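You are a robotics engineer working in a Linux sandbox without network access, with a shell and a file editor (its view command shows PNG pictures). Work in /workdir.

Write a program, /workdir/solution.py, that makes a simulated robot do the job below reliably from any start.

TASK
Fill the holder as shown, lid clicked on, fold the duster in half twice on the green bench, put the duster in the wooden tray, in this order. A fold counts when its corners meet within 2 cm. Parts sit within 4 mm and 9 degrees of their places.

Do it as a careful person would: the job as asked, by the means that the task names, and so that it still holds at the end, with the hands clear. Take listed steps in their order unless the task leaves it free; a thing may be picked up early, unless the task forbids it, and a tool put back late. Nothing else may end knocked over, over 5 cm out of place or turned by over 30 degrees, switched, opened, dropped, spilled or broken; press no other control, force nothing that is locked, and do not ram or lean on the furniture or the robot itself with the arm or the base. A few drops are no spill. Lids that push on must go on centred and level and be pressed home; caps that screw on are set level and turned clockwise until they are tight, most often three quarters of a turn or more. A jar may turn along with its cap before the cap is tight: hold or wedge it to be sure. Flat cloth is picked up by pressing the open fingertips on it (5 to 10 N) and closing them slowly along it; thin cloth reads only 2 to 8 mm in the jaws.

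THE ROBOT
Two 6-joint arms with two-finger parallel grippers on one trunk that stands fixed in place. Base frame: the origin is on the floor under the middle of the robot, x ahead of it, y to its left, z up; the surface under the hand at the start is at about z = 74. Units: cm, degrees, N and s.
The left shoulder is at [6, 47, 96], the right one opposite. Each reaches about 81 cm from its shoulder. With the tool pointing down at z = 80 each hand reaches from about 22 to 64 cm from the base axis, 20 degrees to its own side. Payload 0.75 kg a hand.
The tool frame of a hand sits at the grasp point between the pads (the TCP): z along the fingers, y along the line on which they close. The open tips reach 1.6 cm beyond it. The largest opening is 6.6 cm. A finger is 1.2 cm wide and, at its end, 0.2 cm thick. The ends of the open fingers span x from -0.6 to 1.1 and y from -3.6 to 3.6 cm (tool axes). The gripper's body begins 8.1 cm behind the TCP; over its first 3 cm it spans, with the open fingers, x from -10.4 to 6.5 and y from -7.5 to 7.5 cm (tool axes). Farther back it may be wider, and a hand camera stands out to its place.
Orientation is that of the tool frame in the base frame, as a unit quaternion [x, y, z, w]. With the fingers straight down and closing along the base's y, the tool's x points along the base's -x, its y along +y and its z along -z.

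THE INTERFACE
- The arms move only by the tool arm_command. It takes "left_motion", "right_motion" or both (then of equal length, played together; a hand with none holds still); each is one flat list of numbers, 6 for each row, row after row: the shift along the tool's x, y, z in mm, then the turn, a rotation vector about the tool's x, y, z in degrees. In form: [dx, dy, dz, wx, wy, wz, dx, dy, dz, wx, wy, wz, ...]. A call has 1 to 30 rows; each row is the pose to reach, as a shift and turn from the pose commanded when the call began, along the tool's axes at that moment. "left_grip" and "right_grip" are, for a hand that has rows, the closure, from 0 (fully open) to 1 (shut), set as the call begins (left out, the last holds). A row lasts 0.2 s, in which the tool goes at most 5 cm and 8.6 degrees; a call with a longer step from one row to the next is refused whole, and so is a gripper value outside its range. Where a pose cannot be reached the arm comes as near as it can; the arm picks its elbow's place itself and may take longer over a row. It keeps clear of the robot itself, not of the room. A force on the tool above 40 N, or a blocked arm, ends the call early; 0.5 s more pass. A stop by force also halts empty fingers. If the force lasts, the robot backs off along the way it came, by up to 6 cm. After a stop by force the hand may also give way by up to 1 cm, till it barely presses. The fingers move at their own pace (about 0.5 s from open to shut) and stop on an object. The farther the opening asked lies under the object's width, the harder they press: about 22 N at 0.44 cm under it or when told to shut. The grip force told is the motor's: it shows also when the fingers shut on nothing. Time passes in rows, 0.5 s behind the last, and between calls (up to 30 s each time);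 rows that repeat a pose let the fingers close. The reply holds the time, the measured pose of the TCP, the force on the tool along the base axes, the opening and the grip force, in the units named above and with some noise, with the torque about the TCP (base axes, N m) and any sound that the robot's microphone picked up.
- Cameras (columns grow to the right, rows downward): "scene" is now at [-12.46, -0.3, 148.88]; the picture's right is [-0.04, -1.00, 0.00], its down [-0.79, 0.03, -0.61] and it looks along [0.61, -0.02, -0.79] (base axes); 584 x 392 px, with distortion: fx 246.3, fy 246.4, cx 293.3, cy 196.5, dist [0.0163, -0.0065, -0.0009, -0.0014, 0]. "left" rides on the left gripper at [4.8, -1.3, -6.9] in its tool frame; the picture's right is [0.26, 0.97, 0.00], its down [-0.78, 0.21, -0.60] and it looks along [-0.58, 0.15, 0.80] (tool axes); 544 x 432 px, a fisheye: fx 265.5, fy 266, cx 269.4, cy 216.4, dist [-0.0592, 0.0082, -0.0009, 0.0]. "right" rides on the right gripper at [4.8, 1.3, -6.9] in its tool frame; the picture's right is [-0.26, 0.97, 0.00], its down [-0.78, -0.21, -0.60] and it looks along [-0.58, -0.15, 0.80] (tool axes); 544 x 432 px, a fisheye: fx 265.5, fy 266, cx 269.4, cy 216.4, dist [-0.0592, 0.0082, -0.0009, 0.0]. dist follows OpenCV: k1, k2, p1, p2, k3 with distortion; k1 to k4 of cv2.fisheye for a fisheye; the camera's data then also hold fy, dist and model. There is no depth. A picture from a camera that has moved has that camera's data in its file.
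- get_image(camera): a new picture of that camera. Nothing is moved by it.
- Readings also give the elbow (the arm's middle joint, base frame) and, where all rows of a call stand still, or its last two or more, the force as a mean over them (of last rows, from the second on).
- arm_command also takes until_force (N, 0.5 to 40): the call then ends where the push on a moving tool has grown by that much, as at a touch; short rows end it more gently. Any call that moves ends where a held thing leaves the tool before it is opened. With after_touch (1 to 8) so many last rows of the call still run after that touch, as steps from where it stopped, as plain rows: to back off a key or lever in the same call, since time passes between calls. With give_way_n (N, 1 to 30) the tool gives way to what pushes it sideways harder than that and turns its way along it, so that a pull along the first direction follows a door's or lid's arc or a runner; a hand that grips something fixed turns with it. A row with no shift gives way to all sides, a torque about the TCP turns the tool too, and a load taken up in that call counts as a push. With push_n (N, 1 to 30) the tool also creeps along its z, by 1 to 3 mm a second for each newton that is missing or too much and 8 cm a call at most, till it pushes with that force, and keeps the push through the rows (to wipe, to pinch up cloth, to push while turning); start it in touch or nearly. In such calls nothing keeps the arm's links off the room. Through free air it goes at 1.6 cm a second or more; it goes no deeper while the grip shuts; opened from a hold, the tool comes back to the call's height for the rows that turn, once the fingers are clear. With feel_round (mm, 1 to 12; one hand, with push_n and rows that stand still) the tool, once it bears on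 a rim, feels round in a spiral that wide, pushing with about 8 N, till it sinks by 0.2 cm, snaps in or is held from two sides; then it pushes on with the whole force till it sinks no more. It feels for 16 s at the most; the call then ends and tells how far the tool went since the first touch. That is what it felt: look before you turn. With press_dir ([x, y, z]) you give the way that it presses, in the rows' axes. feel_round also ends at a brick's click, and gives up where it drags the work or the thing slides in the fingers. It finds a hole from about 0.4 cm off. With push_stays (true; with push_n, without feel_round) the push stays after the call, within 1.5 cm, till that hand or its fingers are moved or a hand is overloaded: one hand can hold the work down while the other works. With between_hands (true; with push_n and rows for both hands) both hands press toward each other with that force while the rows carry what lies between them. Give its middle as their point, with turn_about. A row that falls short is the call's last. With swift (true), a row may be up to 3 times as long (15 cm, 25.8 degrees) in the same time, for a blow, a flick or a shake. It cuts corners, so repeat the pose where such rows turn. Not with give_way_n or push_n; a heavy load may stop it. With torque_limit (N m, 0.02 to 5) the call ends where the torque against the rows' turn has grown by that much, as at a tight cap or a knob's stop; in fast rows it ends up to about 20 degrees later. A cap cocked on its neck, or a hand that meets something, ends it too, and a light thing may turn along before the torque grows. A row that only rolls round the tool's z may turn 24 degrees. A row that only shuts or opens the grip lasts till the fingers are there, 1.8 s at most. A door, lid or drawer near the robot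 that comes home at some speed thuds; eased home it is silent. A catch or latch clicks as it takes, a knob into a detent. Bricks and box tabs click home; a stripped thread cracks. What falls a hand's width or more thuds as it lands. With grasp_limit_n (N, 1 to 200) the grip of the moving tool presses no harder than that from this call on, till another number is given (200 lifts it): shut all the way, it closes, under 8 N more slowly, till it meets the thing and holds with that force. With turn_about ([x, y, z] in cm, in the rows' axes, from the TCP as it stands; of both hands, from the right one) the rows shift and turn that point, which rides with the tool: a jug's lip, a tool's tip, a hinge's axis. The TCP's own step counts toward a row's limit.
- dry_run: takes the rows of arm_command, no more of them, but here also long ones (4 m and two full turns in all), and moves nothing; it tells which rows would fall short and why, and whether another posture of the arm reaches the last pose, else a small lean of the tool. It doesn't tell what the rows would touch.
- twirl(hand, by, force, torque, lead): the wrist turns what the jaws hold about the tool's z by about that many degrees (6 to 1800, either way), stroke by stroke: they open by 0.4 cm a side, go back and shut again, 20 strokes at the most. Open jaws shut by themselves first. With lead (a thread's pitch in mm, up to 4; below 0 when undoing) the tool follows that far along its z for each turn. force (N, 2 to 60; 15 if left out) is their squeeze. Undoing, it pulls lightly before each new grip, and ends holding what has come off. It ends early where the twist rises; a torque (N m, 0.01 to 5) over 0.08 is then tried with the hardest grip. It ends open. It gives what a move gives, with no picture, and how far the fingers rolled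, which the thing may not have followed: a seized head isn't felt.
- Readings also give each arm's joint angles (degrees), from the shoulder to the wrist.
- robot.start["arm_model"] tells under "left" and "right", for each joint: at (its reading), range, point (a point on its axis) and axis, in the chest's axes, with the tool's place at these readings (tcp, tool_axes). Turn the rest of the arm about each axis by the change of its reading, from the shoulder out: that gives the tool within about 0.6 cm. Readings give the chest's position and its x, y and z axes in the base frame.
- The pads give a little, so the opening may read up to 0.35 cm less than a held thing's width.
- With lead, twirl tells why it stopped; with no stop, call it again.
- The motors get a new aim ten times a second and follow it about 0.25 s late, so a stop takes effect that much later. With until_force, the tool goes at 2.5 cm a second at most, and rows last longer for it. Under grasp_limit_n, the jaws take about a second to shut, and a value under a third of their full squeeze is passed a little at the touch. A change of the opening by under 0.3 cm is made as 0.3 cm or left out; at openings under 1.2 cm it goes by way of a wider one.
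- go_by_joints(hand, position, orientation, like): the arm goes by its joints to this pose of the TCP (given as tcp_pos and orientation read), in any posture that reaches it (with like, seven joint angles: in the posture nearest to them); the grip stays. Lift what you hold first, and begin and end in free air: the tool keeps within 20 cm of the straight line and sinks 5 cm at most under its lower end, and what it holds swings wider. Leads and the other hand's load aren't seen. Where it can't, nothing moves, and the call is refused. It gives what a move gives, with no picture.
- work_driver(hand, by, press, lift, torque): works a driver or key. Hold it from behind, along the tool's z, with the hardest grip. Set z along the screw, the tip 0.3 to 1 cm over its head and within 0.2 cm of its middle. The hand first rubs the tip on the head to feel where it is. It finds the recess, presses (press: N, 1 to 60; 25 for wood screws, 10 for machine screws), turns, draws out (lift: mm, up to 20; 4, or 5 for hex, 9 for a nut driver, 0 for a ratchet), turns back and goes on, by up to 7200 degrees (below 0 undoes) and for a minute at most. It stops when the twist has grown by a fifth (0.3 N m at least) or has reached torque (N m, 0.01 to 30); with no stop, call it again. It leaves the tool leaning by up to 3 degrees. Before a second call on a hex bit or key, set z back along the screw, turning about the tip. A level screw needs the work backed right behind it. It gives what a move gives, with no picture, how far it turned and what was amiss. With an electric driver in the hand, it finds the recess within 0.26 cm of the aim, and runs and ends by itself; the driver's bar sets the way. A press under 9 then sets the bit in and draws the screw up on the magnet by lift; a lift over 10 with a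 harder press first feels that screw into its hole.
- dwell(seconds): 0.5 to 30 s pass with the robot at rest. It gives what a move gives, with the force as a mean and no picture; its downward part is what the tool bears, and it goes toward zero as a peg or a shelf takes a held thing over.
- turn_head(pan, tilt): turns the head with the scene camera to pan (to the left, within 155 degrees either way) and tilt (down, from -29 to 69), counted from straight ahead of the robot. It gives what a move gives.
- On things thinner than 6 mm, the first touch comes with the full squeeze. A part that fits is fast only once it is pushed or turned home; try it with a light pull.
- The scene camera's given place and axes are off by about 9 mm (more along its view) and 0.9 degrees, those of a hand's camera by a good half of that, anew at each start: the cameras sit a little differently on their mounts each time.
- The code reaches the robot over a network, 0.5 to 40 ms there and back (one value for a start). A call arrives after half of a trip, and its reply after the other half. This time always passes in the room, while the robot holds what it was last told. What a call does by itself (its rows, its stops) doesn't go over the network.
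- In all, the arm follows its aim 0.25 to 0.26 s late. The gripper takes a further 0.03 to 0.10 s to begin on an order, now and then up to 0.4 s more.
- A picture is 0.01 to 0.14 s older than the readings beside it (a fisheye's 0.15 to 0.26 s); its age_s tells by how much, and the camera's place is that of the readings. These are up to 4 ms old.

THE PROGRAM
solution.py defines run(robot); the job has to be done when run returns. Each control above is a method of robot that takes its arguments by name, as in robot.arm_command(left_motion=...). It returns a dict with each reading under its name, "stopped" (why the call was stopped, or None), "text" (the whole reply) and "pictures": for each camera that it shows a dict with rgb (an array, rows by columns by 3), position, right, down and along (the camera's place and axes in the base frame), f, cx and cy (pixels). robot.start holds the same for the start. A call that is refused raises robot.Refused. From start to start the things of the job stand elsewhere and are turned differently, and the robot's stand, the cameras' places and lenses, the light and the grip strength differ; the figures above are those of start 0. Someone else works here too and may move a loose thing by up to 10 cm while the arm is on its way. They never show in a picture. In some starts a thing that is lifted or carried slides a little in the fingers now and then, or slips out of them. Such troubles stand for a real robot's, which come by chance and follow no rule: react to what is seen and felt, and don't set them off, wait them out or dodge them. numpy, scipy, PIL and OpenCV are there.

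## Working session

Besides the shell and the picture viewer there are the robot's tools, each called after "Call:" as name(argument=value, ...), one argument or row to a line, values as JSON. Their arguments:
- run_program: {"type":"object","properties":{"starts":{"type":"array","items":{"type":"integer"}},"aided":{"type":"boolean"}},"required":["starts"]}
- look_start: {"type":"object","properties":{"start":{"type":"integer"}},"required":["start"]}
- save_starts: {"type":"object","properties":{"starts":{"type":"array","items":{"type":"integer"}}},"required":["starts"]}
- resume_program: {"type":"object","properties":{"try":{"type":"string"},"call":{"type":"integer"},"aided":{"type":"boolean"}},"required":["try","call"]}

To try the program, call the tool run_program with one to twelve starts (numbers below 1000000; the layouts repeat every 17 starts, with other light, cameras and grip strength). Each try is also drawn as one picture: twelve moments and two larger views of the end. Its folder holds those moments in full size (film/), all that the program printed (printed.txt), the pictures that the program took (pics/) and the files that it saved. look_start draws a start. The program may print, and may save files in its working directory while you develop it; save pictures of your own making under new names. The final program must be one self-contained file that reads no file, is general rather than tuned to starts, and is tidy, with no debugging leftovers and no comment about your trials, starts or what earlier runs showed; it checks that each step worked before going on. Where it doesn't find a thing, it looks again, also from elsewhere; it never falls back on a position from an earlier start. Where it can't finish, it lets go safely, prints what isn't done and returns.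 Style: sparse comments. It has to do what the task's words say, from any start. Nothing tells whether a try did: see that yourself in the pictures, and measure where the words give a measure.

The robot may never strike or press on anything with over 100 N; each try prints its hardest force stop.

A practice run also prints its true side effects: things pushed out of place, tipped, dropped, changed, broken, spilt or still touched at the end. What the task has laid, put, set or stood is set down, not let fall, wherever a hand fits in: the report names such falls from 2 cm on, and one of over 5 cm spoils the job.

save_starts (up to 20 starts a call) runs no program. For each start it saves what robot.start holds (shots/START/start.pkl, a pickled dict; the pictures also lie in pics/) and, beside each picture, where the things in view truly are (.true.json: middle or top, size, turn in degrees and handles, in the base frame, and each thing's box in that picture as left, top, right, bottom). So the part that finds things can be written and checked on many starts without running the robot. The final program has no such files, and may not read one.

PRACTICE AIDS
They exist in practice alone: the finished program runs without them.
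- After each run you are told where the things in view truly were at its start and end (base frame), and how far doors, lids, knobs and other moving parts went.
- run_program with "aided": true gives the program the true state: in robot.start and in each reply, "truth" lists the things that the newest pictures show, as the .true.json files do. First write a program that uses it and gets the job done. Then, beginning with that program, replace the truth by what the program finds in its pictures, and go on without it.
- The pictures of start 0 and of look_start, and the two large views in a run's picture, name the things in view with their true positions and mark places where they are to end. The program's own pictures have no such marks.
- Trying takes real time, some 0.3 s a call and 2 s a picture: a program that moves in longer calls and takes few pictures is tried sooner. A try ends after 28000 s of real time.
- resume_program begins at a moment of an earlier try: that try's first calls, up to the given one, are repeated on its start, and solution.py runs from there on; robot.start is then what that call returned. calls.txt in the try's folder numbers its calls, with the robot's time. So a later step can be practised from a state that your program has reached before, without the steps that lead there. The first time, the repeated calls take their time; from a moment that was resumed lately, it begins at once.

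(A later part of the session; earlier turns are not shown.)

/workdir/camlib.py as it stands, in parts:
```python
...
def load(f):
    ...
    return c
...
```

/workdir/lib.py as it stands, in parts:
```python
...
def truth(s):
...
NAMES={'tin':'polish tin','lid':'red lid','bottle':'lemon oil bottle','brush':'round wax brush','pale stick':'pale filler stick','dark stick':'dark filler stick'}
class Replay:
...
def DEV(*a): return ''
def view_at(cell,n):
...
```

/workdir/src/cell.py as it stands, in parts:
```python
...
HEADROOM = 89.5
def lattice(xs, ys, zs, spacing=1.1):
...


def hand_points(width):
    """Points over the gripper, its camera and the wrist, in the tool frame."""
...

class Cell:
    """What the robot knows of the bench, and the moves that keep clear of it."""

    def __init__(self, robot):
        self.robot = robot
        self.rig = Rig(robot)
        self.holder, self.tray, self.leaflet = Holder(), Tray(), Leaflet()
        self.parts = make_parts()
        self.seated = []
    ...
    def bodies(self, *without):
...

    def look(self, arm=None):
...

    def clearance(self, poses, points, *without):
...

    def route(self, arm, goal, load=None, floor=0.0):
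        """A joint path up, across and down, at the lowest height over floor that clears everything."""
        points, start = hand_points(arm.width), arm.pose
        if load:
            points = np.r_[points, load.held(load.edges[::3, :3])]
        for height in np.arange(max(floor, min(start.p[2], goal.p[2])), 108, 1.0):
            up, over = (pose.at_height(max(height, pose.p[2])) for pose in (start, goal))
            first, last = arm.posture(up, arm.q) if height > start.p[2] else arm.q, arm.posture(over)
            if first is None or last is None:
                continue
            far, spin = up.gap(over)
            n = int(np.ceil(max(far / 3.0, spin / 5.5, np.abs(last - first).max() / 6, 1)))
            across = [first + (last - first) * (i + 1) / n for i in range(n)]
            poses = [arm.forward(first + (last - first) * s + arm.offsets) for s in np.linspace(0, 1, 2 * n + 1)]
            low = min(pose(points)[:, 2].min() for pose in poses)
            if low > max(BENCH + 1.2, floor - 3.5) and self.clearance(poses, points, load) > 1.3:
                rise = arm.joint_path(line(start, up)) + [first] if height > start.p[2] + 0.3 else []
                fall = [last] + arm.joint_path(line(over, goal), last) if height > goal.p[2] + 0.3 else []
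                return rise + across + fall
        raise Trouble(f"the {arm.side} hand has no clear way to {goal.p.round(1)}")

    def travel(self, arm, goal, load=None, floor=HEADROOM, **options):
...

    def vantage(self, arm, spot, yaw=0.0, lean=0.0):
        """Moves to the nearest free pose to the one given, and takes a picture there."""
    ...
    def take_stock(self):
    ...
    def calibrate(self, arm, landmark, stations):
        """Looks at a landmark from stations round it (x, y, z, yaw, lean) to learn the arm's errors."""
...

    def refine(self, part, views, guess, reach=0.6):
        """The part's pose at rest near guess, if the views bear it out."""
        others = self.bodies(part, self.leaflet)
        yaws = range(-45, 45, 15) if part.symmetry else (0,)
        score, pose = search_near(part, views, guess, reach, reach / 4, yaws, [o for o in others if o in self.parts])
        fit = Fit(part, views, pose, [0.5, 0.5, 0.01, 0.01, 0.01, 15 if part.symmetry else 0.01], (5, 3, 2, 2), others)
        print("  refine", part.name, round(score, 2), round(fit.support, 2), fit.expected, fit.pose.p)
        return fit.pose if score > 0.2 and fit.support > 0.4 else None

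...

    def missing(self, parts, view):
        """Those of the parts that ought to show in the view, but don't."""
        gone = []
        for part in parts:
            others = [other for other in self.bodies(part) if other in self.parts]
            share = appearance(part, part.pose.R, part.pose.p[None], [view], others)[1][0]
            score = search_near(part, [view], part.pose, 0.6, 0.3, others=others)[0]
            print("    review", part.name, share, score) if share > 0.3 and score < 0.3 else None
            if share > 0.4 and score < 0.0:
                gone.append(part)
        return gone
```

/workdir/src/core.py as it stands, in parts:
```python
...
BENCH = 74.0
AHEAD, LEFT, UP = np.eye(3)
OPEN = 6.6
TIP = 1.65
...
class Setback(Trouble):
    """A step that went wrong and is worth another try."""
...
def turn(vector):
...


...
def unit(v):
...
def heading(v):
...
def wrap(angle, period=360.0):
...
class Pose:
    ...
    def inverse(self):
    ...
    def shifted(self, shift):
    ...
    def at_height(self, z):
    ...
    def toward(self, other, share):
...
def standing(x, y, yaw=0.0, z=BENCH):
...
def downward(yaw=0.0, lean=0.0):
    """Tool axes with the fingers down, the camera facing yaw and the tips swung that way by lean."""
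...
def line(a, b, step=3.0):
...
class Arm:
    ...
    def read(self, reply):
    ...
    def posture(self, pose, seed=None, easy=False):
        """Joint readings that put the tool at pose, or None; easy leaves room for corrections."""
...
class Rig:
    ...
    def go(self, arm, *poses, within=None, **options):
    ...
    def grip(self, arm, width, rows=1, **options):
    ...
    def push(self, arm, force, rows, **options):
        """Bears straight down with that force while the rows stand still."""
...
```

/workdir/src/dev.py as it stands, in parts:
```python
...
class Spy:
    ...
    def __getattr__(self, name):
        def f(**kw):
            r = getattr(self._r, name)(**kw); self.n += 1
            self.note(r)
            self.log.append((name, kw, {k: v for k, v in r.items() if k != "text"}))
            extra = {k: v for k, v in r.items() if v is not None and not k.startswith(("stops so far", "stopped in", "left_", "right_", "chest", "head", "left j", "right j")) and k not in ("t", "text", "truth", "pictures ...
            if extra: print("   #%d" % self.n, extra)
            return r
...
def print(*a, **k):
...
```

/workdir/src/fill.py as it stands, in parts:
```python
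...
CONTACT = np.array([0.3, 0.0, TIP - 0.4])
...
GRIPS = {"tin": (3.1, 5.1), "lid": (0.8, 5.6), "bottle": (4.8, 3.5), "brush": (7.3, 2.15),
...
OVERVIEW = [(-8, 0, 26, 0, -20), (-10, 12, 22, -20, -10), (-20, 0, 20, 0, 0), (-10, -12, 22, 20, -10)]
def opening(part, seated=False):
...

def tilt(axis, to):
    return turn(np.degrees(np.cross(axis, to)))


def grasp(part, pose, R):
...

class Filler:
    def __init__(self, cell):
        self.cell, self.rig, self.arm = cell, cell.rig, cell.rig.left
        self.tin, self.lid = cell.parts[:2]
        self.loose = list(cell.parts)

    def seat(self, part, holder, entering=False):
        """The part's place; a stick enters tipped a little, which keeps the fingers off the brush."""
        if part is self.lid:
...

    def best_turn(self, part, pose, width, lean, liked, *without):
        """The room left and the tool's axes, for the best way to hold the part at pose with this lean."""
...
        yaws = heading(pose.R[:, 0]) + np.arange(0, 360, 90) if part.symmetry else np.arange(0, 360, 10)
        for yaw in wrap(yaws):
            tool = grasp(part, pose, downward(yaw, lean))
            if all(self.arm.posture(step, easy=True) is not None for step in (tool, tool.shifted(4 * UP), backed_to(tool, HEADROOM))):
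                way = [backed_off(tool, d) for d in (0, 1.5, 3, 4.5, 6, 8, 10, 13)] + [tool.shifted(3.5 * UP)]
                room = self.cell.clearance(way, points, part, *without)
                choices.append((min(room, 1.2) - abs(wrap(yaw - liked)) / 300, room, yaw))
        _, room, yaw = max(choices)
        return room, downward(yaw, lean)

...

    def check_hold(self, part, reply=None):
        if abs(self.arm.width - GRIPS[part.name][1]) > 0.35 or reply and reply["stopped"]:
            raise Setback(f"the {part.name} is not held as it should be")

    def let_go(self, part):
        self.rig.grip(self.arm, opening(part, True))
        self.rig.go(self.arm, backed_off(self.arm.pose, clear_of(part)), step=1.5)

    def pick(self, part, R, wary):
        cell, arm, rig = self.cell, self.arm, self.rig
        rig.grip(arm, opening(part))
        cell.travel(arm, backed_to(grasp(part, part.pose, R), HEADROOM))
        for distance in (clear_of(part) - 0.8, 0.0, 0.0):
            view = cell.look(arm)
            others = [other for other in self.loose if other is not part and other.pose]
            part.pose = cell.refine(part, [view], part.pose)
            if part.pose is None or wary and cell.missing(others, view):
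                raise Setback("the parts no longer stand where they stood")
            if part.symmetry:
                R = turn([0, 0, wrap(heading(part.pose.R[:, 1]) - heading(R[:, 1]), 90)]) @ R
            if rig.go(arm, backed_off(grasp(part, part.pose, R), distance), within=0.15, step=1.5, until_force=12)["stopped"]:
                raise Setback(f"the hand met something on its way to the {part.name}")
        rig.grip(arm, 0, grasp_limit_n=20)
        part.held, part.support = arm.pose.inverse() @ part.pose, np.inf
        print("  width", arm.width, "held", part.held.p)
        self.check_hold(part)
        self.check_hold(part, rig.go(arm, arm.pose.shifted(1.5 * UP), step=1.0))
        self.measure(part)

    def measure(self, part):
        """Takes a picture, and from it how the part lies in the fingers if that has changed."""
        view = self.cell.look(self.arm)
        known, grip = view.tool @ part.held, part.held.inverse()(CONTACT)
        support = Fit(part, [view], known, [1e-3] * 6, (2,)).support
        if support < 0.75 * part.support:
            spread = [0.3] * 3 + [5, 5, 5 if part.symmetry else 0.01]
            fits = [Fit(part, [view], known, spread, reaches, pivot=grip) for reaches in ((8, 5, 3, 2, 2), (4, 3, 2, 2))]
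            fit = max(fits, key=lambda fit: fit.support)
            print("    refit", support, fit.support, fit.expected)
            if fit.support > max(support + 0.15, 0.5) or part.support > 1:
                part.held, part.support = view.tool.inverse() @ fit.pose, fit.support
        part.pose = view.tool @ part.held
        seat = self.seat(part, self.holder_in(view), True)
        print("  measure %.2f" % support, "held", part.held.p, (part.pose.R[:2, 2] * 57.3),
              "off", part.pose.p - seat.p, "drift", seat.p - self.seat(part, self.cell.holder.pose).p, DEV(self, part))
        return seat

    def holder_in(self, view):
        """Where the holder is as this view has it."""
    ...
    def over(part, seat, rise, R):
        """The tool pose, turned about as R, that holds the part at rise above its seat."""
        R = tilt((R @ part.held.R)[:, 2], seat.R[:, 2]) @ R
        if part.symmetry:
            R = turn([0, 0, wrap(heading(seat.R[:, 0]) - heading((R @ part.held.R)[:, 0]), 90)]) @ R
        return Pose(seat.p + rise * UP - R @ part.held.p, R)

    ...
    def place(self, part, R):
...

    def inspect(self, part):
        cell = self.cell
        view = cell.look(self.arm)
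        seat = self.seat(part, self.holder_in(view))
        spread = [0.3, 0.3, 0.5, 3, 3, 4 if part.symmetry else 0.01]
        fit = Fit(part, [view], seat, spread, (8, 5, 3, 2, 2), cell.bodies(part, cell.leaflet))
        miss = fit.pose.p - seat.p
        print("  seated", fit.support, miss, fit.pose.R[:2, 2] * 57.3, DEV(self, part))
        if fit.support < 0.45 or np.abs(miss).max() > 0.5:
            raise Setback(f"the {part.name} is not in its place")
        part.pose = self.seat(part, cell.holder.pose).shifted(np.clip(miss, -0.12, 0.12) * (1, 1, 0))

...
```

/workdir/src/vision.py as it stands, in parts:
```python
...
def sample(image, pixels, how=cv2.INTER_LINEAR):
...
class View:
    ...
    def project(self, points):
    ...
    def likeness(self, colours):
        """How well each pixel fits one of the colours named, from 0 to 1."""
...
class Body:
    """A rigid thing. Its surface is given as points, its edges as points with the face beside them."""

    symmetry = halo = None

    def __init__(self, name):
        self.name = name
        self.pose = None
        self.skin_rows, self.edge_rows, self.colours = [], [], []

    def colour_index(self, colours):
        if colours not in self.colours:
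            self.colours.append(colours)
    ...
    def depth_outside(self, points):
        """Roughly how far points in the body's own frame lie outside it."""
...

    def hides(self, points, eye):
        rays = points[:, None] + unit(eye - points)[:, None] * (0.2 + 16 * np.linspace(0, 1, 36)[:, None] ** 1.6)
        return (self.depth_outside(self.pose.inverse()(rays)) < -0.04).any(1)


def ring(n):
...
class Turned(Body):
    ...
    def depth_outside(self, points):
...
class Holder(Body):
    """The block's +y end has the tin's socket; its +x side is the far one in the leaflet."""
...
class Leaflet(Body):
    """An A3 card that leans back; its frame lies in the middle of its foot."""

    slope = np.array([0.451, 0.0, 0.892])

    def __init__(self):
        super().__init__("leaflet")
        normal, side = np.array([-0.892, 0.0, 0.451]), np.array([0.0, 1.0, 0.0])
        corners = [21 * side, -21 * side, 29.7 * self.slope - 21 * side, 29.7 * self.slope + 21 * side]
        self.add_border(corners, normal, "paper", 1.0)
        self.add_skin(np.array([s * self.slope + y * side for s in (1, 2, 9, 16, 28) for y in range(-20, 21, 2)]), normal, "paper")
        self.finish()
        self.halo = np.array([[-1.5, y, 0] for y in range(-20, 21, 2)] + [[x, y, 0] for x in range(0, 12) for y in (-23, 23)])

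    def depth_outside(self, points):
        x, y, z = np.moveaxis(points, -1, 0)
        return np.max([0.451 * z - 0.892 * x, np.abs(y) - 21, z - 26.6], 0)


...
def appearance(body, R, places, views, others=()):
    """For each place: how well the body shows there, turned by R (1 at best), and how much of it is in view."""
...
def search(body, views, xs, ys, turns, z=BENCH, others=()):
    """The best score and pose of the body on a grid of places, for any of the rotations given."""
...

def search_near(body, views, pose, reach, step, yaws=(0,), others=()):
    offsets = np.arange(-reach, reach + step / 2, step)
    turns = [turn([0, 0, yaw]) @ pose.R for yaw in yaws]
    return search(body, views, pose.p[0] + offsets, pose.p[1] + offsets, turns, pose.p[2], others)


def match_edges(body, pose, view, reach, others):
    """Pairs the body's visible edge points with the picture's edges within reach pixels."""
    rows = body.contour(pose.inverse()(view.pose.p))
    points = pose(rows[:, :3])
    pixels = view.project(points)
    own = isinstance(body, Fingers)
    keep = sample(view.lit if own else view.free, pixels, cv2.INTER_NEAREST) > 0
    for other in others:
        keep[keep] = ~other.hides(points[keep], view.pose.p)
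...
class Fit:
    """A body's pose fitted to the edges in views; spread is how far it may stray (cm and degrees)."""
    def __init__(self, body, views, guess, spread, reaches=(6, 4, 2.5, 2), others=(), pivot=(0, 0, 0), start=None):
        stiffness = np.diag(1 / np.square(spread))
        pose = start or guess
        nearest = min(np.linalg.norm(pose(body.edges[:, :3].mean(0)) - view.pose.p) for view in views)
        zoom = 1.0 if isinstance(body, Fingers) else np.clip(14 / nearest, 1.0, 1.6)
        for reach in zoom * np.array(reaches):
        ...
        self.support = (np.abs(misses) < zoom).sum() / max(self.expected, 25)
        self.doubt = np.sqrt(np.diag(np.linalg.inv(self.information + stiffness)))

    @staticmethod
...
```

View /workdir/pics/a.png

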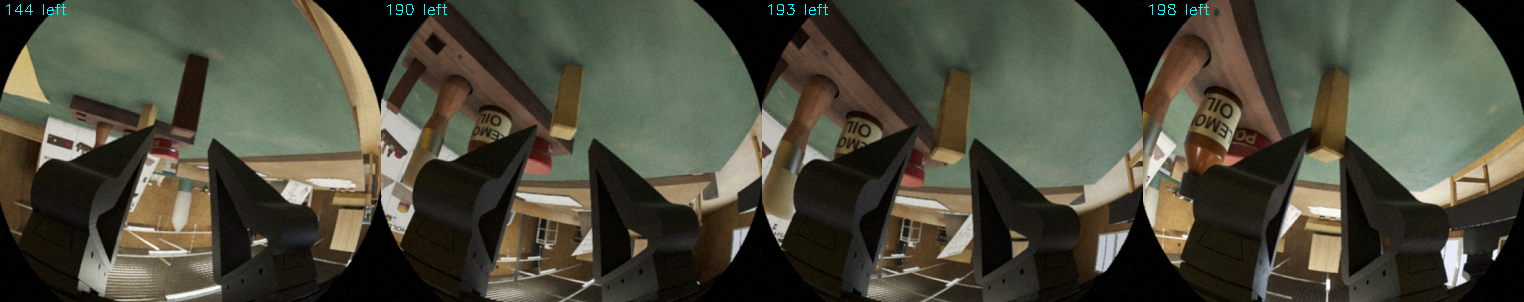

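```bash
cd /workdir && python - <<'E'
s=open('src/vision.py').read()
s=s.replace('''        self.doubt = np.sqrt(np.diag(np.linalg.inv(self.information + stiffness)))
''','''        self.merit = (1 / (1 + (2 * misses / zoom) ** 2)).sum() / max(self.expected, 25)
        self.doubt = np.sqrt(np.diag(np.linalg.inv(self.information + stiffness)))
''')
s=s.replace('''    def hides(self, points, eye):''','''    def solid(self):
        """Points all through the body."""
        r = self.radius
        points = np.mgrid[-r:r:7j, -r:r:7j, 0:self.height:9j].reshape(3, -1).T
        return points[self.depth_outside(points) < 0.25]

    def hides(self, points, eye):''')
a=s.index('def search_near(');b=s.index('def match_edges(')
s=s[:a]+'''def spun(body, pose, yaw):
    """The pose turned about the upright through the body's middle."""
    middle = body.height / 2 * UP
    R = turn([0, 0, yaw]) @ pose.R
    return Pose(pose(middle) - R @ middle, R)


def search_near(body, views, pose, reach, step, yaws=(0,), others=()):
    offsets = np.arange(-reach, reach + step / 2, step)
    found = [search(body, views, p.p[0] + offsets, p.p[1] + offsets, [p.R], p.p[2], others)
             for p in (spun(body, pose, yaw) for yaw in yaws)]
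    return max(found, key=lambda pair: pair[0])


def best_fit(fits):
    return max(fits, key=lambda fit: fit.merit)


'''+s[b:]
s=s.replace('''    slope = np.array([0.451, 0.0, 0.892])
''','''    slope, height = np.array([0.451, 0.0, 0.892]), 26.6
''').replace("z - 26.6], 0)","z - self.height], 0)")
open('src/vision.py','w').write(s)

s=open('src/cell.py').read()
s=s.replace("load.held(load.edges[::3, :3])","load.held(load.solid())")
a=s.index('    def refine(');b=s.index('    def missing(')
s=s[:a]+'''    def refine(self, part, views, guess, settled=True):
        """How well the views bear out the part near guess, and its pose there (None if they don't)."""
        others = self.bodies(part, self.leaflet)
        lying = guess.R[2, 2] < 0.7
        spins = (0,) if settled or not (lying or part.symmetry) else (-8, 0, 8) if lying else range(-45, 45, 15)
        score, pose = search_near(part, views, guess, 0.6, 0.15, spins if lying else (0,), [o for o in others if o in self.parts])
        spread = [0.5, 0.5, 0.2, 0.4, 0.4, 4 if lying or part.symmetry else 0.01]
        if lying and not settled:
            spread[2:5] = 0.6, 6, 6
        middle = part.height / 2 * UP
        starts = [guess] + [spun(part, pose, yaw) for yaw in ((0,) if lying else spins)]
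        fit = best_fit(Fit(part, views, start, spread, (5, 3, 2, 2), others, middle) for start in starts)
        print("  refine", part.name, score, fit.support, fit.expected, fit.pose.p, fit.pose.R[:, 2] if lying else heading(fit.pose.R[:, 0]))
        return score + fit.support, fit.pose if score > 0 and fit.support > 0.4 and score + fit.support > 0.8 else None

    def locate(self, part, views):
        """Looks for the part on the bench and on the holder, standing or else lying."""
        part.pose, holder = None, self.holder
        x, y, _ = holder.pose.p
        spots = lattice((max(20, x - 40), x + 20), (y - 38, y + 34), [BENCH], 0.7)
        spots[holder.depth_outside(holder.pose.inverse()(spots + UP)) < 0, 2] += holder.height
        for other in self.bodies(holder, self.leaflet):
            spots = spots[other.depth_outside(other.pose.inverse()(spots + 0.6 * UP)) > 0.6 * part.radius]
        scores = appearance(part, np.eye(3), spots, views)[0]
        found = [self.refine(part, views, Pose(spots[scores.argmax()]), False)]
        if found[0][0] < 1.25 and part.height > part.radius:
            middles = spots + part.radius * UP
            middles = middles[np.mean([sample(view.likeness("green"), view.project(middles)) for view in views], 0) < 0.6]
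            guesses = []
            for yaw in range(0, 360, 12):
                R = turn([0, 0, yaw]) @ turn([0, 90, 0])
                feet = middles - part.height / 2 * R[:, 2]
                scores = appearance(part, R, feet, views, self.bodies(holder, self.leaflet))[0]
                guesses.append((scores.max(), Pose(feet[scores.argmax()], R)))
            found += [self.refine(part, views, guess, False) for _, guess in sorted(guesses, key=lambda pair: -pair[0])[:3]]
        part.pose = max(found, key=lambda pair: pair[0])[1]

'''+s[b:]
open('src/cell.py','w').write(s)

s=open('src/fill.py').read()
a=s.index('def tilt(');b=s.index('class Filler:')
s=s[:a]+'''def grasp(part, pose, axes):
    """The tool pose that grips the part at pose, with the tool's axes given in the part's frame."""
    raised = max(0.0, BENCH + 1.1 - pose(GRIPS[part.name][0] * UP)[2]) if pose.R[2, 2] < 0.7 else 0.0
    return (pose @ Pose(GRIPS[part.name][0] * UP - axes @ CONTACT, axes)).shifted(raised * UP)


def backed_off(part, tool, share=1.0):
    """The tool drawn back from its grip till it is clear of the part."""
    return tool.shifted(-share * (part.height - GRIPS[part.name][0] + 2.5) * tool.R[:, 2])


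'''+s[b:]
a=s.index('    def best_turn(');b=s.index('    def check_hold(')
s=s[:a]+'''    def best_axes(self, part, pose, width, lean, liked, *without):
        """The room left and the tool's axes in the part's frame, for the best grip at pose with this lean."""
        points, choices = hand_points(width), [(-9, -9, 0)]
        for yaw in range(0, 360, 90 if part.symmetry else 10):
            tool = grasp(part, pose, downward(yaw, lean))
            clear = backed_off(part, tool)
            if abs(tool.R[2, 1]) > 0.09 + 0.15 * bool(part.symmetry) or tool.R[2, 2] > -0.3:
                continue
            if all(self.arm.posture(step, easy=True) is not None for step in (tool, tool.shifted(4 * UP), clear.at_height(HEADROOM))):
                way = [tool] + line(tool, clear, 1.3) + line(clear, clear.at_height(HEADROOM), 2.0) + [tool.shifted(3.5 * UP)]
                room = min(self.cell.clearance(way, points, part, *without), 4 * (tool(points)[:, 2].min() - BENCH) + 0.3)
                choices.append((min(room, 1.2) - abs(wrap(heading(tool.R[:, 1]) - 90 - liked)) / 300, room, yaw))
        _, room, yaw = max(choices)
        return room, downward(yaw, lean)

    def plan(self, part):
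        """The tool's axes for taking the part and for seating it, leaning no more than need be."""
        holder, choices = self.cell.holder.pose, []
        seat = self.seat(part, holder, True)
        for lean in (sign * angle for angle in (0, 12, 22, 30, 38, 45, 52, 60, 68) for sign in (1, -1)):
            room, picking = self.best_axes(part, part.pose, opening(part), lean, 40)
            if room > 0.1:
                spare, placing = self.best_axes(part, seat, opening(part, True), lean, heading(holder.R[:, 1]), self.tin)
                choices.append((min(room, spare + 0.4), picking, seat.R @ placing))
                print("  plan", lean, spare, room, heading(-(part.pose.R @ picking)[:, 0]), heading(-placing[:, 0]))
                if choices[-1][0] > 0.55:
                    break
        room, *axes = max(choices, key=lambda choice: choice[0], default=[-9])
        if room < 0.1:
            raise Setback(f"there is no room for the hand at the {part.name}")
        return axes

    def find_parts(self, views):
        for part in self.loose:
            part.pose = None
        for part in self.loose:
            self.cell.locate(part, views)

    def overview(self):
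        return [self.cell.vantage(self.arm, self.cell.holder.pose.p + row[:3], *row[3:]) for row in OVERVIEW]

'''+s[b:]
a=s.index('    def let_go(');b=s.index('    def measure(')
s=s[:a]+'''    def let_go(self, part):
        arm = self.arm
        self.rig.grip(arm, max(opening(part, True), min(arm.width + 0.7, OPEN)))
        for goal in (backed_off(part, arm.pose), arm.pose.shifted(6 * UP + 2 * unit(arm.shoulder - arm.pose.p))):
            if arm.posture(goal, arm.q) is not None:
                return self.rig.go(arm, goal, step=1.5)

    def pick(self, part, axes, wary):
        cell, arm, rig = self.cell, self.arm, self.rig
        rig.grip(arm, opening(part))
        cell.travel(arm, backed_off(part, grasp(part, part.pose, axes)).at_height(HEADROOM))
        for share in (0.85, 0.0, 0.0):
            view = cell.look(arm)
            others = [other for other in self.loose if other is not part and other.pose]
            part.pose = cell.refine(part, [view], part.pose)[1]
            if part.pose is None or wary and cell.missing(others, view):
                raise Setback("the parts no longer stand where they stood")
            if rig.go(arm, backed_off(part, grasp(part, part.pose, axes), share), within=0.15, step=1.5, until_force=12)["stopped"]:
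                raise Setback(f"the hand met something on its way to the {part.name}")
        rig.grip(arm, 0, grasp_limit_n=20)
        part.held, part.support = arm.pose.inverse() @ part.pose, np.inf
        print("  width", arm.width, "held", part.held.p)
        self.check_hold(part)
        self.check_hold(part, rig.go(arm, arm.pose.shifted(1.5 * UP), step=1.0))
        self.measure(part)

'''+s[b:]
s=s.replace("R = tilt((R @ part.held.R)[:, 2], seat.R[:, 2]) @ R","R = turn(np.degrees(np.cross((R @ part.held.R)[:, 2], seat.R[:, 2]))) @ R")
s=s.replace('''            fits = [Fit(part, [view], known, spread, reaches, pivot=grip) for reaches in ((8, 5, 3, 2, 2), (4, 3, 2, 2))]
            fit = max(fits, key=lambda fit: fit.support)
''','''            fit = best_fit(Fit(part, [view], known, spread, reaches, pivot=grip) for reaches in ((8, 5, 3, 2, 2), (4, 3, 2, 2)))
''').replace("spread = [0.3] * 3 + [5, 5, 5 if part.symmetry else 0.01]","spread = [0.3] * 3 + [5] * 3")
a=s.index('    def inspect(')
s=s[:a]+'''    def sits(self, part, views):
        """Whether the views show the part in its place; if so, that is taken as its pose."""
        cell = self.cell
        seat = self.seat(part, self.holder_in(views[0]) if len(views) == 1 else cell.holder.pose)
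        spread = [0.3, 0.3, 0.5, 3, 3, 4 if part.symmetry else 0.01]
        fit = best_fit(Fit(part, views, seat, spread, reaches, cell.bodies(part, cell.leaflet)) for reaches in ((8, 5, 3, 2, 2), (3, 2, 2)))
        miss = fit.pose.p - seat.p
        print("  seated", part.name, fit.support, miss, fit.pose.R[:2, 2] * 57.3, DEV(self, part))
        if fit.support < 0.45 or np.abs(miss).max() > 0.6 or fit.pose.R[2, 2] < 0.99:
            return False
        part.pose = self.seat(part, cell.holder.pose).shifted(np.clip(miss, -0.12, 0.12) * (1, 1, 0))
        return True

    def press_lid(self, R):
        arm, rig = self.arm, self.rig
        touch = Pose(self.lid.pose.p + self.lid.height * UP - R @ (CONTACT[0], 0, TIP), R)
        rig.grip(arm, 0)
        self.cell.travel(arm, touch.shifted(2.0 * UP), floor=0)
        rig.go(arm, touch.shifted(1.0 * UP), within=0.2)
        early, rig.heard = rig.heard, ""
        rig.go(arm, touch.shifted(-0.6 * UP), step=0.15, until_force=6)
        for force in (14, 22, 30):
            rig.push(arm, force, 10)
            print("  pushed", force, arm.force, arm.pose.p - touch.p, DEV(self, self.lid))
            if "snap" in rig.heard:
                break
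        rig.go(arm, touch.shifted(3.0 * UP), step=1.0)
        if "snap" not in early + rig.heard:
            raise Setback("the lid has not clicked on")

    def install(self, part, wary):
        if part.pose is None:
            raise Setback(f"the {part.name} is not to be seen")
        picking, placing = self.plan(part)
        self.pick(part, picking, wary)
        self.rig.heard = ""
        self.place(part, placing)
        if not self.sits(part, [self.cell.look(self.arm)]):
            raise Setback(f"the {part.name} is not in its place")
        if part is self.lid:
            self.press_lid(placing)

    def fill(self):
        cell, arm = self.cell, self.arm
        self.find_parts(cell.calibrate(arm, cell.holder, OVERVIEW + [(-2, -4, 17, 80, 0), (-4, 4, 17, -60, 0)]))
        setbacks = 0
        while self.loose:
            part = self.loose[0]
            print(part.name, "#", cell.robot.n)
            try:
                self.install(part, setbacks == 0)
                self.loose.remove(part)
                setbacks = 0
            except Setback as setback:
                print("  SETBACK", setback, "#", cell.robot.n, arm.width)
                setbacks += 1
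                if setbacks > 4:
                    raise
                self.let_go(part)
                self.rig.grip(arm, OPEN)
                part.pose = None
                views = self.overview()
                self.find_parts(views)
        views = self.overview()
        for part in cell.parts:
            self.sits(part, views)
'''
open('src/fill.py','w').write(s)
s=open('src/dev.py').read()
s=s.replace('''if extra: print("   #%d" % self.n, extra)''','''if extra: print("   #%d" % self.n, str(extra).replace("the force on the tool changed by as much as was asked", "touch").split("; the commanded")[0].replace("{'stopped': ", ""), extra.get("heard", ""))''')
open('src/dev.py','w').write(s)
E
cat > t21.py <<'E'
from lib import *
import io,contextlib,time
with contextlib.redirect_stdout(io.StringIO()):
    c=Cell(Replay('runs/015_start12'));c.take_stock();f=Filler(c);f.find_parts(c.calibrate(f.arm,c.holder,OVERVIEW + [(-2, -4, 17, 80, 0), (-4, 4, 17, -60, 0)]))
V=[view_at(c,n) for n in range(45,57) if c.robot.log[n-1][0]=='get_image'][-4:]
c.parts[0].pose=f.seat(c.parts[0],c.holder.pose);f.loose=c.parts[1:]
t=time.time();f.find_parts(V);print(time.time()-t)
f.plan(c.parts[4])
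rng=np.random.default_rng(0);ok=[]
for k in range(40):
    s=rng.integers(17);st=pickle.load(open(f'shots/{s}/start.pkl','rb'));T=truth(s)
    class R: start=st
    c=Cell(R);b=T['green bench_top']['top'];c.holder.pose=standing(b[0]-10,b[1]+34);f=Filler(c);i=rng.choice([2,3,4,5])
    for j,p in enumerate(c.parts): t=T[NAMES[p.name]];p.pose=standing(*t['centre'][:2]) if j>=i else f.seat(p,c.holder.pose)
    p=c.parts[i];mid=p.pose.toward(c.holder.pose,rng.uniform(0,.5)).p;yaw=rng.uniform(0,360);Rm=turn([0,0,yaw])@turn([0,90,0]);p.pose=Pose(mid+p.radius*UP-Rm[:,2]*p.height/2,Rm)
    with contextlib.redirect_stdout(io.StringIO()) as o:
        try: f.plan(p);ok.append(1)
        except Trouble: ok.append(0)
    if not ok[-1]: print(s,p.name,mid,round(wrap(yaw-heading(mid-f.arm.shoulder))),round(np.linalg.norm((mid-f.arm.shoulder)[:2])),o.getvalue()[-60:])
print(np.mean(ok))
E
python t21.py
```

```text
  refine lid 0.7482112255887375 0.7740963855421686 332 [32.64 19.61 74.15] 1.6163201118777967e-05
  refine bottle 0.5741070960806591 0.8037865748709122 581 [27.61 26.84 74.07] -1.2233374873071974e-05
  refine brush 0.7502365405004549 0.7606837606837606 234 [39.35 44.28 74.08] -0.0002920957274107167
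  refine dark stick 0.5006604782344514 0.32653061224489793 98 [47.2  20.49 76.39] -43.66853672146433
  refine dark stick 0.8058660503876315 0.9543568464730291 241 [38.38 35.94 74.88] [0.96 0.28 0.  ]
  refine dark stick 0.7958614011616229 0.9581589958158996 239 [44.34 37.65 74.89] [-0.96 -0.27 -0.  ]
  refine dark stick 0.7992562456536332 0.9543568464730291 241 [38.38 35.93 74.88] [0.96 0.28 0.  ]
  refine pale stick 0.8497737732309358 0.8402777777777778 288 [33.1  51.02 74.18] 6.528762465503772
10.072181940078735
  plan 68 3.3489170555993826 0.44011074613946316 15.824356844199794 -0.0
  plan -68 -0.26097379884540994 0.8330782910420357 -164.17564315580023 180.0
1 bottle [56.2  24.81 74.  ] -8 55 
8 dark stick [56.21 40.53 74.  ] -157 51 
9 pale stick [41.68 30.7  74.  ] 26 39 
14 bottle [46.36 38.22 74.  ] -153 41 
0 bottle [51.01 40.37 74.  ] -119 45 
4 dark stick [48.78 28.33 74.  ] 23 47 
13 pale stick [51.12 50.14 74.  ] -130 45 
7 brush [51.89 30.77 74.  ] -4 49 
9 brush [45.   37.29 74.  ] 130 40 
12 dark stick [39.36 34.91 74.  ] 161 35 
0 bottle [51.5  39.23 74.  ] -67 46 
5 bottle [55.62 20.77 74.  ] 49 56 
11 brush [32.43 33.78 74.  ] -171 30 
15 bottle [54.45 31.98 74.  ] 149 51 
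10 bottle [46.43 20.59 74.  ] 7 48 
0 brush [51.27 24.93 74.  ] 24 50 
16 pale stick [58.82 34.26 74.  ] 19 54 
2 pale stick [53.84 23.71 74.  ] 11 53 
6 bottle [47.86 40.76 74.  ] -31 42 585649006138965 0.22675526866684137 140.37680005938745 90.0

11 bottle [50.82 47.29 74.  ] -139 45 
8 bottle [46.23 36.44 74.  ] 20 42 
1 pale stick [47.58 29.79 74.  ] -3 45 
4 bottle [39.47 34.3  74.  ] 45 36 
0.425
```

```bash
cd /workdir && cat > src/fill.py <<'E'


# ---------------------------------------------------------------- filling the holder

FLOOR = 1.0
LID_SEAT = 3.2
CONTACT = np.array([0.3, 0.0, TIP - 0.4])
# How high above its foot each part is gripped, and the opening that this reads.
GRIPS = {"tin": (3.1, 5.1), "lid": (0.8, 5.6), "bottle": (4.8, 3.5), "brush": (7.3, 2.15),
         "pale stick": (5.4, 1.5), "dark stick": (5.4, 1.5)}
LEANS = [0] + [sign * angle for angle in (12, 22, 30, 38, 45, 52, 60, 70, 90) for sign in (1, -1)]
OVERVIEW = [(-8, 0, 26, 0, -20), (-10, 12, 22, -20, -10), (-20, 0, 20, 0, 0), (-10, -12, 22, 20, -10)]


def opening(part, releasing=False):
    return min(OPEN, GRIPS[part.name][1] + (0.7 if releasing and part.symmetry else 1.8))


def grasp(part, pose, axes):
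    """The tool pose that grips the part at pose, with the tool's axes given in the part's frame."""
    raised = max(0.0, 1.05 - part.radius) if is_lying(pose) else 0.0
    return (pose @ Pose(GRIPS[part.name][0] * UP - axes @ CONTACT, axes)).shifted(raised * UP)


def backed_off(part, tool, share=1.0):
    """The tool drawn back from its grip till it is clear of the part."""
    return tool.shifted(-share * (part.height - GRIPS[part.name][0] + 2.5) * tool.R[:, 2])


def holding(part, pose, rise):
    """The tool pose that holds the part at rise above pose."""
    return pose.shifted(rise * UP) @ part.held.inverse()


class Filler:
    def __init__(self, cell):
        self.cell, self.rig, self.arm = cell, cell.rig, cell.rig.left
        self.tin, self.lid = cell.parts[:2]
        self.loose = list(cell.parts)
        self.views = []

    def seat(self, part, holder, entering=False):
        """The part's place; a stick enters tipped a little, which keeps the fingers off the brush."""
        if part is self.lid:
            return holder @ self.cell.holder.pose.inverse() @ self.tin.pose.shifted(LID_SEAT * UP)
        x, y, _ = Holder.sockets[part.name]
        return holder @ Pose([x, y, FLOOR], turn([3.0 if entering and part.symmetry else 0, 0, 0]))

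    # ------------------------------------------------------------ planning

    def best_axes(self, part, pose, width, lean, liked):
        """The room left and the tool's axes in the part's frame, for the best grip at pose with this lean."""
        points, choices = hand_points(width), [(-9, -9, 0)]
        beneath = self.tin if part is self.lid and self.tin not in self.loose and pose.p[2] > BENCH + 3 else None
        for yaw in range(0, 360, 90 if part.symmetry else 10):
            tool = grasp(part, pose, downward(yaw, lean))
            clear = backed_off(part, tool)
            if abs(tool.R[2, 1]) > (0.25 if part.symmetry else 0.09) or tool.R[2, 2] > -0.3:
                continue
            if all(self.arm.posture(step, easy=True) is not None for step in (tool, tool.shifted(4 * UP), clear.at_height(HEADROOM))):
                way = [tool, tool.shifted(3.5 * UP)] + line(tool, clear, 1.3) + line(clear, clear.at_height(HEADROOM), 2.0)
                room = min(self.cell.clearance(way, points, part, beneath), 4 * (tool(points)[:, 2].min() - BENCH) + 0.3)
                choices.append((min(room, 1.2) - abs(wrap(heading(tool.R[:, 1]) - 90 - liked)) / 300, room, yaw))
        _, room, yaw = max(choices)
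        return room, downward(yaw, lean)

    def plan(self, part, start, goal):
        """The tool's axes for the grip and the part's spin at the goal, leaning no more than need be."""
        best, choice = 0.1, None
        for lean in LEANS:
            room, taking = self.best_axes(part, start, opening(part), lean, 40)
            if room > best:
                spare, leaving = self.best_axes(part, goal, opening(part, True), lean, heading(self.cell.holder.pose.R[:, 1]))
                if min(room, spare + 0.4) > best:
                    best, choice = min(room, spare + 0.4), (taking, Pose(R=leaving @ taking.T))
                    print("  plan", lean, spare, room, heading(-(start.R @ taking)[:, 0]), heading(-leaving[:, 0]))
            if best > 0.55:
                break
        return choice

    def free_spots(self, part):
        """Places on the bare bench, well inside the arm's reach, the roomiest first."""
        spots = lattice((26, 60), self.cell.holder.pose.p[1] + np.array([-20, 25]), [BENCH], 2.0)
        spots = spots[np.abs(np.linalg.norm((spots - self.arm.shoulder)[:, :2], axis=1) - 43) < 9]
        around = spots[:, None] + 5 * ring(12)[0]
        green = np.max([sample(view.likeness("green"), view.project(around)) for view in self.views], 0).mean(1)
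        room = np.min([body.depth_outside(body.pose.inverse()(spots + UP)) for body in self.cell.bodies(part)], 0)
        merit = np.minimum(room, 14) - 30 * (1 - green)
        for _ in range(3):
            if merit.max() > 3:
                spot = spots[merit.argmax()]
                merit[np.linalg.norm(spots - spot, axis=1) < 8] = 0
                yield spot

    def staging(self, part, seat):
        """A pose on the bench that the part can be brought to, and seated from, and the plan to bring it there."""
        spots = list(self.free_spots(part))
        goals = [Pose(spot) for spot in spots]
        if is_lying(part.pose):
            goals += [lying(part, spot, heading(self.arm.shoulder - spot) + yaw) for yaw in (0, 45, -45, 90, -90) for spot in spots]
        for goal in goals:
            plan = self.plan(part, part.pose, goal)
            if plan and (any(self.plan(part, goal, Pose(spot)) for spot in spots) if is_lying(goal) else self.plan(part, goal, seat)):
                return goal, plan
        raise Setback(f"there is no room for the hand at the {part.name}")

    # ------------------------------------------------------------ seeing

    def find_parts(self, views):
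        self.views = views
        for part in self.loose:
            part.pose = None
        for part in self.loose:
            self.cell.locate(part, views)

    def overview(self):
        return [self.cell.vantage(self.arm, self.cell.holder.pose.p + row[:3], *row[3:]) for row in OVERVIEW]

    def holder_in(self, view):
        """Where the holder is as this view has it."""
        cell, known = self.cell, self.cell.holder.pose
        fit = Fit(cell.holder, [view], known, [0.3] * 6, (6, 4, 2.5, 2), cell.bodies(cell.holder, cell.leaflet),
                  known.inverse()(view.pose.p))
        return fit.pose if fit.support > 0.5 else known

    def measure(self, part):
        """Takes a picture, and from it how the part lies in the fingers if that has changed."""
        view = self.cell.look(self.arm)
        known, grip = view.tool @ part.held, part.held.inverse()(CONTACT)
        support = Fit(part, [view], known, [1e-3] * 6, (2,)).support
        if support < 0.75 * part.support:
            spread = [0.3] * 3 + [5] * 3
            fit = best_fit(Fit(part, [view], known, spread, reaches, pivot=grip) for reaches in ((8, 5, 3, 2, 2), (4, 3, 2, 2)))
            print("    refit", support, fit.support, fit.expected)
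            if fit.support > max(support + 0.15, 0.5) or part.support > 1:
                part.held, part.support = view.tool.inverse() @ fit.pose, fit.support
        part.pose = view.tool @ part.held
        print("  measure %.2f" % support, "held", part.held.p, (part.pose.R[:2, 2] * 57.3), DEV(self, part))
        return view

    def sits(self, part, views):
        """Whether the views show the part in its place; if so, that is taken as its pose."""
        cell = self.cell
        seat = self.seat(part, self.holder_in(views[0]) if len(views) == 1 else cell.holder.pose)
        spread = [0.3, 0.3, 0.5, 3, 3, 4 if part.symmetry else 0.01]
        others = cell.bodies(part, cell.leaflet)
        fit = best_fit(Fit(part, views, seat, spread, reaches, others) for reaches in ((8, 5, 3, 2, 2), (3, 2, 2)))
        miss = fit.pose.p - seat.p
        print("  seated", part.name, fit.support, miss, fit.pose.R[:2, 2] * 57.3, DEV(self, part))
        if fit.support < 0.45 or np.abs(miss).max() > 0.6 or fit.pose.R[2, 2] < 0.99:
            return False
        part.pose = self.seat(part, cell.holder.pose).shifted(np.clip(miss, -0.12, 0.12) * (1, 1, 0))
        return True

    # ------------------------------------------------------------ handling

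    def check_hold(self, part, reply=None):
        part.last_seen = (self.arm.pose @ part.held).p
        if abs(self.arm.width - GRIPS[part.name][1]) > 0.35 or reply and reply["stopped"]:
            raise Setback(f"the {part.name} is not held as it should be")

    def let_go(self, part):
        arm = self.arm
        self.rig.grip(arm, max(opening(part, True), min(arm.width + 0.7, OPEN)))
        for goal in (backed_off(part, arm.pose), arm.pose.shifted(6 * UP + 2 * unit(arm.shoulder - arm.pose.p))):
            if arm.posture(goal, arm.q) is not None:
                return self.rig.go(arm, goal, step=1.5)

    def pick(self, part, axes, wary):
        cell, arm, rig = self.cell, self.arm, self.rig
        rig.grip(arm, opening(part))
        cell.travel(arm, backed_off(part, grasp(part, part.pose, axes)).at_height(HEADROOM))
        for share in (0.85, 0.0, 0.0):
            view = cell.look(arm)
            others = [other for other in self.loose if other is not part and other.pose]
            part.pose = cell.refine(part, [view], part.pose)[1]
            if part.pose is None or wary and cell.missing(others, view):
                raise Setback("the parts no longer stand where they stood")
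            goal = backed_off(part, grasp(part, part.pose, axes), share)
            if rig.go(arm, goal, within=0.15, step=1.5, until_force=12)["stopped"]:
                raise Setback(f"the hand met something on its way to the {part.name}")
        rig.grip(arm, 0, grasp_limit_n=20)
        part.held, part.support = arm.pose.inverse() @ part.pose, np.inf
        print("  width", arm.width, "held", part.held.p)
        self.check_hold(part)
        self.check_hold(part, rig.go(arm, arm.pose.shifted(1.5 * UP), step=1.0))
        self.measure(part)

    def lower(self, part, pose):
        """Lowers the part toward pose till it touches, and tells how far above it that is."""
        self.rig.go(self.arm, holding(part, pose, -0.4), step=0.15, until_force=6)
        self.check_hold(part)
        return (self.arm.pose @ part.held).p[2] - pose.p[2]

    def set_down(self, part, pose):
        self.check_hold(part, self.cell.travel(self.arm, holding(part, pose, 2.0), part, 0))
        self.measure(part)
        self.check_hold(part, self.rig.go(self.arm, holding(part, pose, 1.0), within=0.2))
        self.lower(part, pose)
        self.let_go(part)

    def insert(self, part, spin):
        cell, arm, rig = self.cell, self.arm, self.rig
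        depth = self.tin.height - LID_SEAT if part is self.lid else Holder.height - FLOOR

        def see_seat():
            return self.seat(part, self.holder_in(self.measure(part)), True) @ spin

        self.check_hold(part, cell.travel(arm, holding(part, self.seat(part, cell.holder.pose, True) @ spin, depth + 2.0), part, 0))
        for attempt in range(4):
            seat = see_seat()
            for tries in range(8):
                self.check_hold(part, rig.go(arm, holding(part, seat, depth + 0.45)))
                seat = see_seat()
                miss = part.pose.p - seat.p
                print("    off", miss)
                if np.hypot(*miss[:2]) < 0.1 + 0.015 * tries and miss[2] < depth + 0.75:
                    break
            if self.lower(part, seat) > 0.45:
                rig.push(arm, 6, 5, feel_round=4)
                print("  felt", (arm.pose @ part.held).p - seat.p, arm.force)
            if see_seat().p[2] + 0.45 > part.pose.p[2]:
                return self.let_go(part)
            rig.go(arm, arm.pose.shifted(1.2 * UP))
        raise Setback(f"the {part.name} does not go in")

    def press_lid(self):
        arm, rig = self.arm, self.rig
        R = arm.pose.R
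        touch = Pose(self.lid.pose.p + self.lid.height * UP - R @ (CONTACT[0], 0, TIP), R)
        rig.grip(arm, 0)
        rig.go(arm, touch.shifted(1.2 * UP), within=0.2)
        early, rig.heard = rig.heard, ""
        rig.go(arm, touch.shifted(-0.6 * UP), step=0.15, until_force=6)
        for force in (14, 22, 30):
            rig.push(arm, force, 10)
            print("  pushed", force, arm.force, arm.pose.p - touch.p, DEV(self, self.lid))
            if "snap" in rig.heard:
                break
        rig.go(arm, touch.shifted(3.0 * UP), step=1.0)
        if "snap" not in early + rig.heard:
            raise Setback("the lid has not clicked on")

    def install(self, part, wary):
        if part.pose is None:
            raise Setback(f"the {part.name} is not to be seen")
        seat = self.seat(part, self.cell.holder.pose, True)
        plan = None if is_lying(part.pose) else self.plan(part, part.pose, seat)
        if not plan:
            goal, (axes, spin) = self.staging(part, seat)
            print("  staging", goal.p, goal.R[:, 2])
            self.pick(part, axes, wary)
            self.set_down(part, goal @ spin)
            raise Setback(f"the {part.name} has to be taken anew")
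        self.pick(part, plan[0], wary)
        self.rig.heard = ""
        self.insert(part, plan[1])
        if not self.sits(part, [self.cell.look(self.arm)]):
            raise Setback(f"the {part.name} is not in its place")
        if part is self.lid:
            self.press_lid()

    def fill(self):
        cell, arm = self.cell, self.arm
        self.find_parts(cell.calibrate(arm, cell.holder, OVERVIEW + [(-2, -4, 17, 80, 0), (-4, 4, 17, -60, 0)]))
        setbacks = 0
        while self.loose:
            part = self.loose[0]
            print(part.name, "#", cell.robot.n)
            try:
                self.install(part, setbacks == 0)
                self.loose.remove(part)
                setbacks = 0
            except Setback as setback:
                print("  SETBACK", setback, "#", cell.robot.n, arm.width)
                setbacks += 1
                if setbacks > 7:
                    raise
                if arm.pose.p[2] < HEADROOM - 1:
                    self.let_go(part)
                self.rig.grip(arm, OPEN)
                part.pose = None
                self.find_parts(self.overview())
        views = self.overview()
        for part in cell.parts:
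            self.sits(part, views)
E
python - <<'E'
s=open('/workdir/src/cell.py').read()
s=s.replace('''class Cell:''','''def lying(part, spot, yaw):
    """The part on its side over spot, its top toward yaw."""
    R = turn([0, 0, yaw]) @ turn([0, 90, 0])
    return Pose(spot + part.radius * UP - part.height / 2 * R[:, 2], R)


def is_lying(pose):
    return pose.R[2, 2] < 0.7


class Cell:''')
a=s.index('    def refine(');b=s.index('    def missing(')
s=s[:a]+'''    def refine(self, part, views, guess, settled=True):
        """How well the views bear out the part near guess, and its pose there (None if they don't)."""
        others = self.bodies(part, self.leaflet)
        fallen = is_lying(guess)
        spread = [0.5, 0.5, 0.2, 0.4, 0.4, 4 if fallen or part.symmetry else 0.01]
        if fallen and not settled:
            spread[2:5] = 0.6, 6, 6
        yaws = (-8, -4, 0, 4, 8) if fallen and not settled else (0,)
        score, pose = search_near(part, views, guess, 0.6, 0.15, yaws, [o for o in others if o in self.parts])
        yaws = range(-45, 45, 15) if part.symmetry and not (fallen or settled) else (0,)
        starts = [guess] + [spun(part, pose, yaw) for yaw in yaws]
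        fit = best_fit(Fit(part, views, start, spread, (5, 3, 2, 2), others, part.height / 2 * UP) for start in starts)
        print("  refine", part.name, score, fit.support, fit.expected, fit.pose.p, fit.pose.R[:, 2] if fallen else heading(fit.pose.R[:, 0]))
        return score + fit.support, fit.pose if score > 0 and fit.support > 0.4 and score + fit.support > 0.8 else None

    def locate(self, part, views):
        """Looks for the part on the bench and on the holder, standing or else lying."""
        part.pose, holder = None, self.holder
        x, y, _ = holder.pose.p
        spots = lattice((max(20, x - 40), x + 20), (y - 38, y + 34), [BENCH], 0.7)
        spots[holder.depth_outside(holder.pose.inverse()(spots + UP)) < 0, 2] += holder.height
        others = self.bodies(holder, self.leaflet)
        for other in others:
            spots = spots[other.depth_outside(other.pose.inverse()(spots + 0.6 * UP)) > 0.6 * part.radius]
        scores = appearance(part, np.eye(3), spots, views)[0]
        found = [self.refine(part, views, Pose(spots[scores.argmax()]), False)]
        if found[0][0] < 1.25 and part.height > part.radius:
            green = np.mean([sample(view.likeness("green"), view.project(spots + part.radius * UP)) for view in views], 0)
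            guesses = []
            for pose in (lying(part, 0, yaw) for yaw in range(0, 360, 12)):
                feet = spots[green < 0.6] + pose.p
                scores = appearance(part, pose.R, feet, views, others)[0]
                guesses.append((-scores.max(), Pose(feet[scores.argmax()], pose.R)))
            found += [self.refine(part, views, guess, False) for _, guess in sorted(guesses, key=lambda pair: pair[0])[:3]]
        pose = max(found, key=lambda pair: pair[0])[1]
        if pose and part.symmetry and is_lying(pose) and part.last_seen is not None:
            # A stick's ends look alike; its foot is the one nearer to where it stood.
            pose = min(pose, spun(part, pose, 180), key=lambda p: np.linalg.norm(p.p - part.last_seen))
        if pose:
            part.pose, part.last_seen = pose, pose.p

'''+s[b:]
open('/workdir/src/cell.py','w').write(s)
s=open('/workdir/src/vision.py').read()
s=s.replace("    symmetry = halo = None\n","    symmetry = halo = last_seen = None\n")
open('/workdir/src/vision.py','w').write(s)
E
cat > t21.py <<'E'
from lib import *
import io,contextlib,time
with contextlib.redirect_stdout(io.StringIO()):
    c=Cell(Replay('runs/015_start12'));c.take_stock();f=Filler(c);f.find_parts(c.calibrate(f.arm,c.holder,OVERVIEW + [(-2, -4, 17, 80, 0), (-4, 4, 17, -60, 0)]))
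    V=[view_at(c,n) for n in range(45,57) if c.robot.log[n-1][0]=='get_image'][-4:]
    c.parts[0].pose=f.seat(c.parts[0],c.holder.pose);f.loose=c.parts[1:]
    f.find_parts(V)
p=c.parts[4];print(p.pose.p,p.pose.R[:,2],list(f.free_spots(p)))
t=time.time();g,_=f.staging(p,f.seat(p,c.holder.pose,True));print(g.p,g.R[:,2],time.time()-t)
rng=np.random.default_rng(0);ok=[]
class FV:
    def likeness(s,n): return np.ones((4,4),np.float32)
    def project(s,p): return p[...,:2]*0+1
for k in range(40):
    s=rng.integers(17);st=pickle.load(open(f'shots/{s}/start.pkl','rb'));T=truth(s)
    class R: start=st
    c=Cell(R);b=T['green bench_top']['top'];c.holder.pose=standing(b[0]-10,b[1]+34);f=Filler(c);i=rng.choice([2,3,4,5]);f.views=[FV()];f.loose=c.parts[i:]
    for j,p in enumerate(c.parts): t=T[NAMES[p.name]];p.pose=standing(*t['centre'][:2]) if j>=i else f.seat(p,c.holder.pose)
    p=c.parts[i];mid=p.pose.toward(c.holder.pose,rng.uniform(0,.5)).p;yaw=rng.uniform(0,360);p.pose=lying(p,mid,yaw)
    if c.clearance([p.pose],p.solid(),p)<0: continue
    t=time.time()
    with contextlib.redirect_stdout(io.StringIO()) as o:
        try: g,_=f.staging(p,f.seat(p,c.holder.pose,True));ok.append('L' if is_lying(g) else 'U')
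        except Trouble: ok.append('x')
    if ok[-1]=='x': print(s,p.name,mid,round(wrap(yaw-heading(mid-f.arm.shoulder))),round(np.linalg.norm((mid-f.arm.shoulder)[:2])),c.clearance([p.pose],p.solid(),p).round(1),len(list(f.free_spots(p))),round(time.time()-t))
print(''.join(ok))
E
python t21.py
```

```text
[38.38 35.94 74.88] [0.96 0.28 0.  ] [array([46.  , 56.17, 74.  ]), array([38.  , 34.65, 74.  ]), array([40.  , 26.83, 74.  ])]
  plan 70 9.335055504935486 0.5662465907828999 15.845821164067821 -90.00000000000001
  plan 0 3.588026414776262 5.688729853074782 -0.0 90.0
[46.   56.17 74.  ] [0. 0. 1.] 0.31676268577575684
ULUUULLULUUUUUUUUUULL
```

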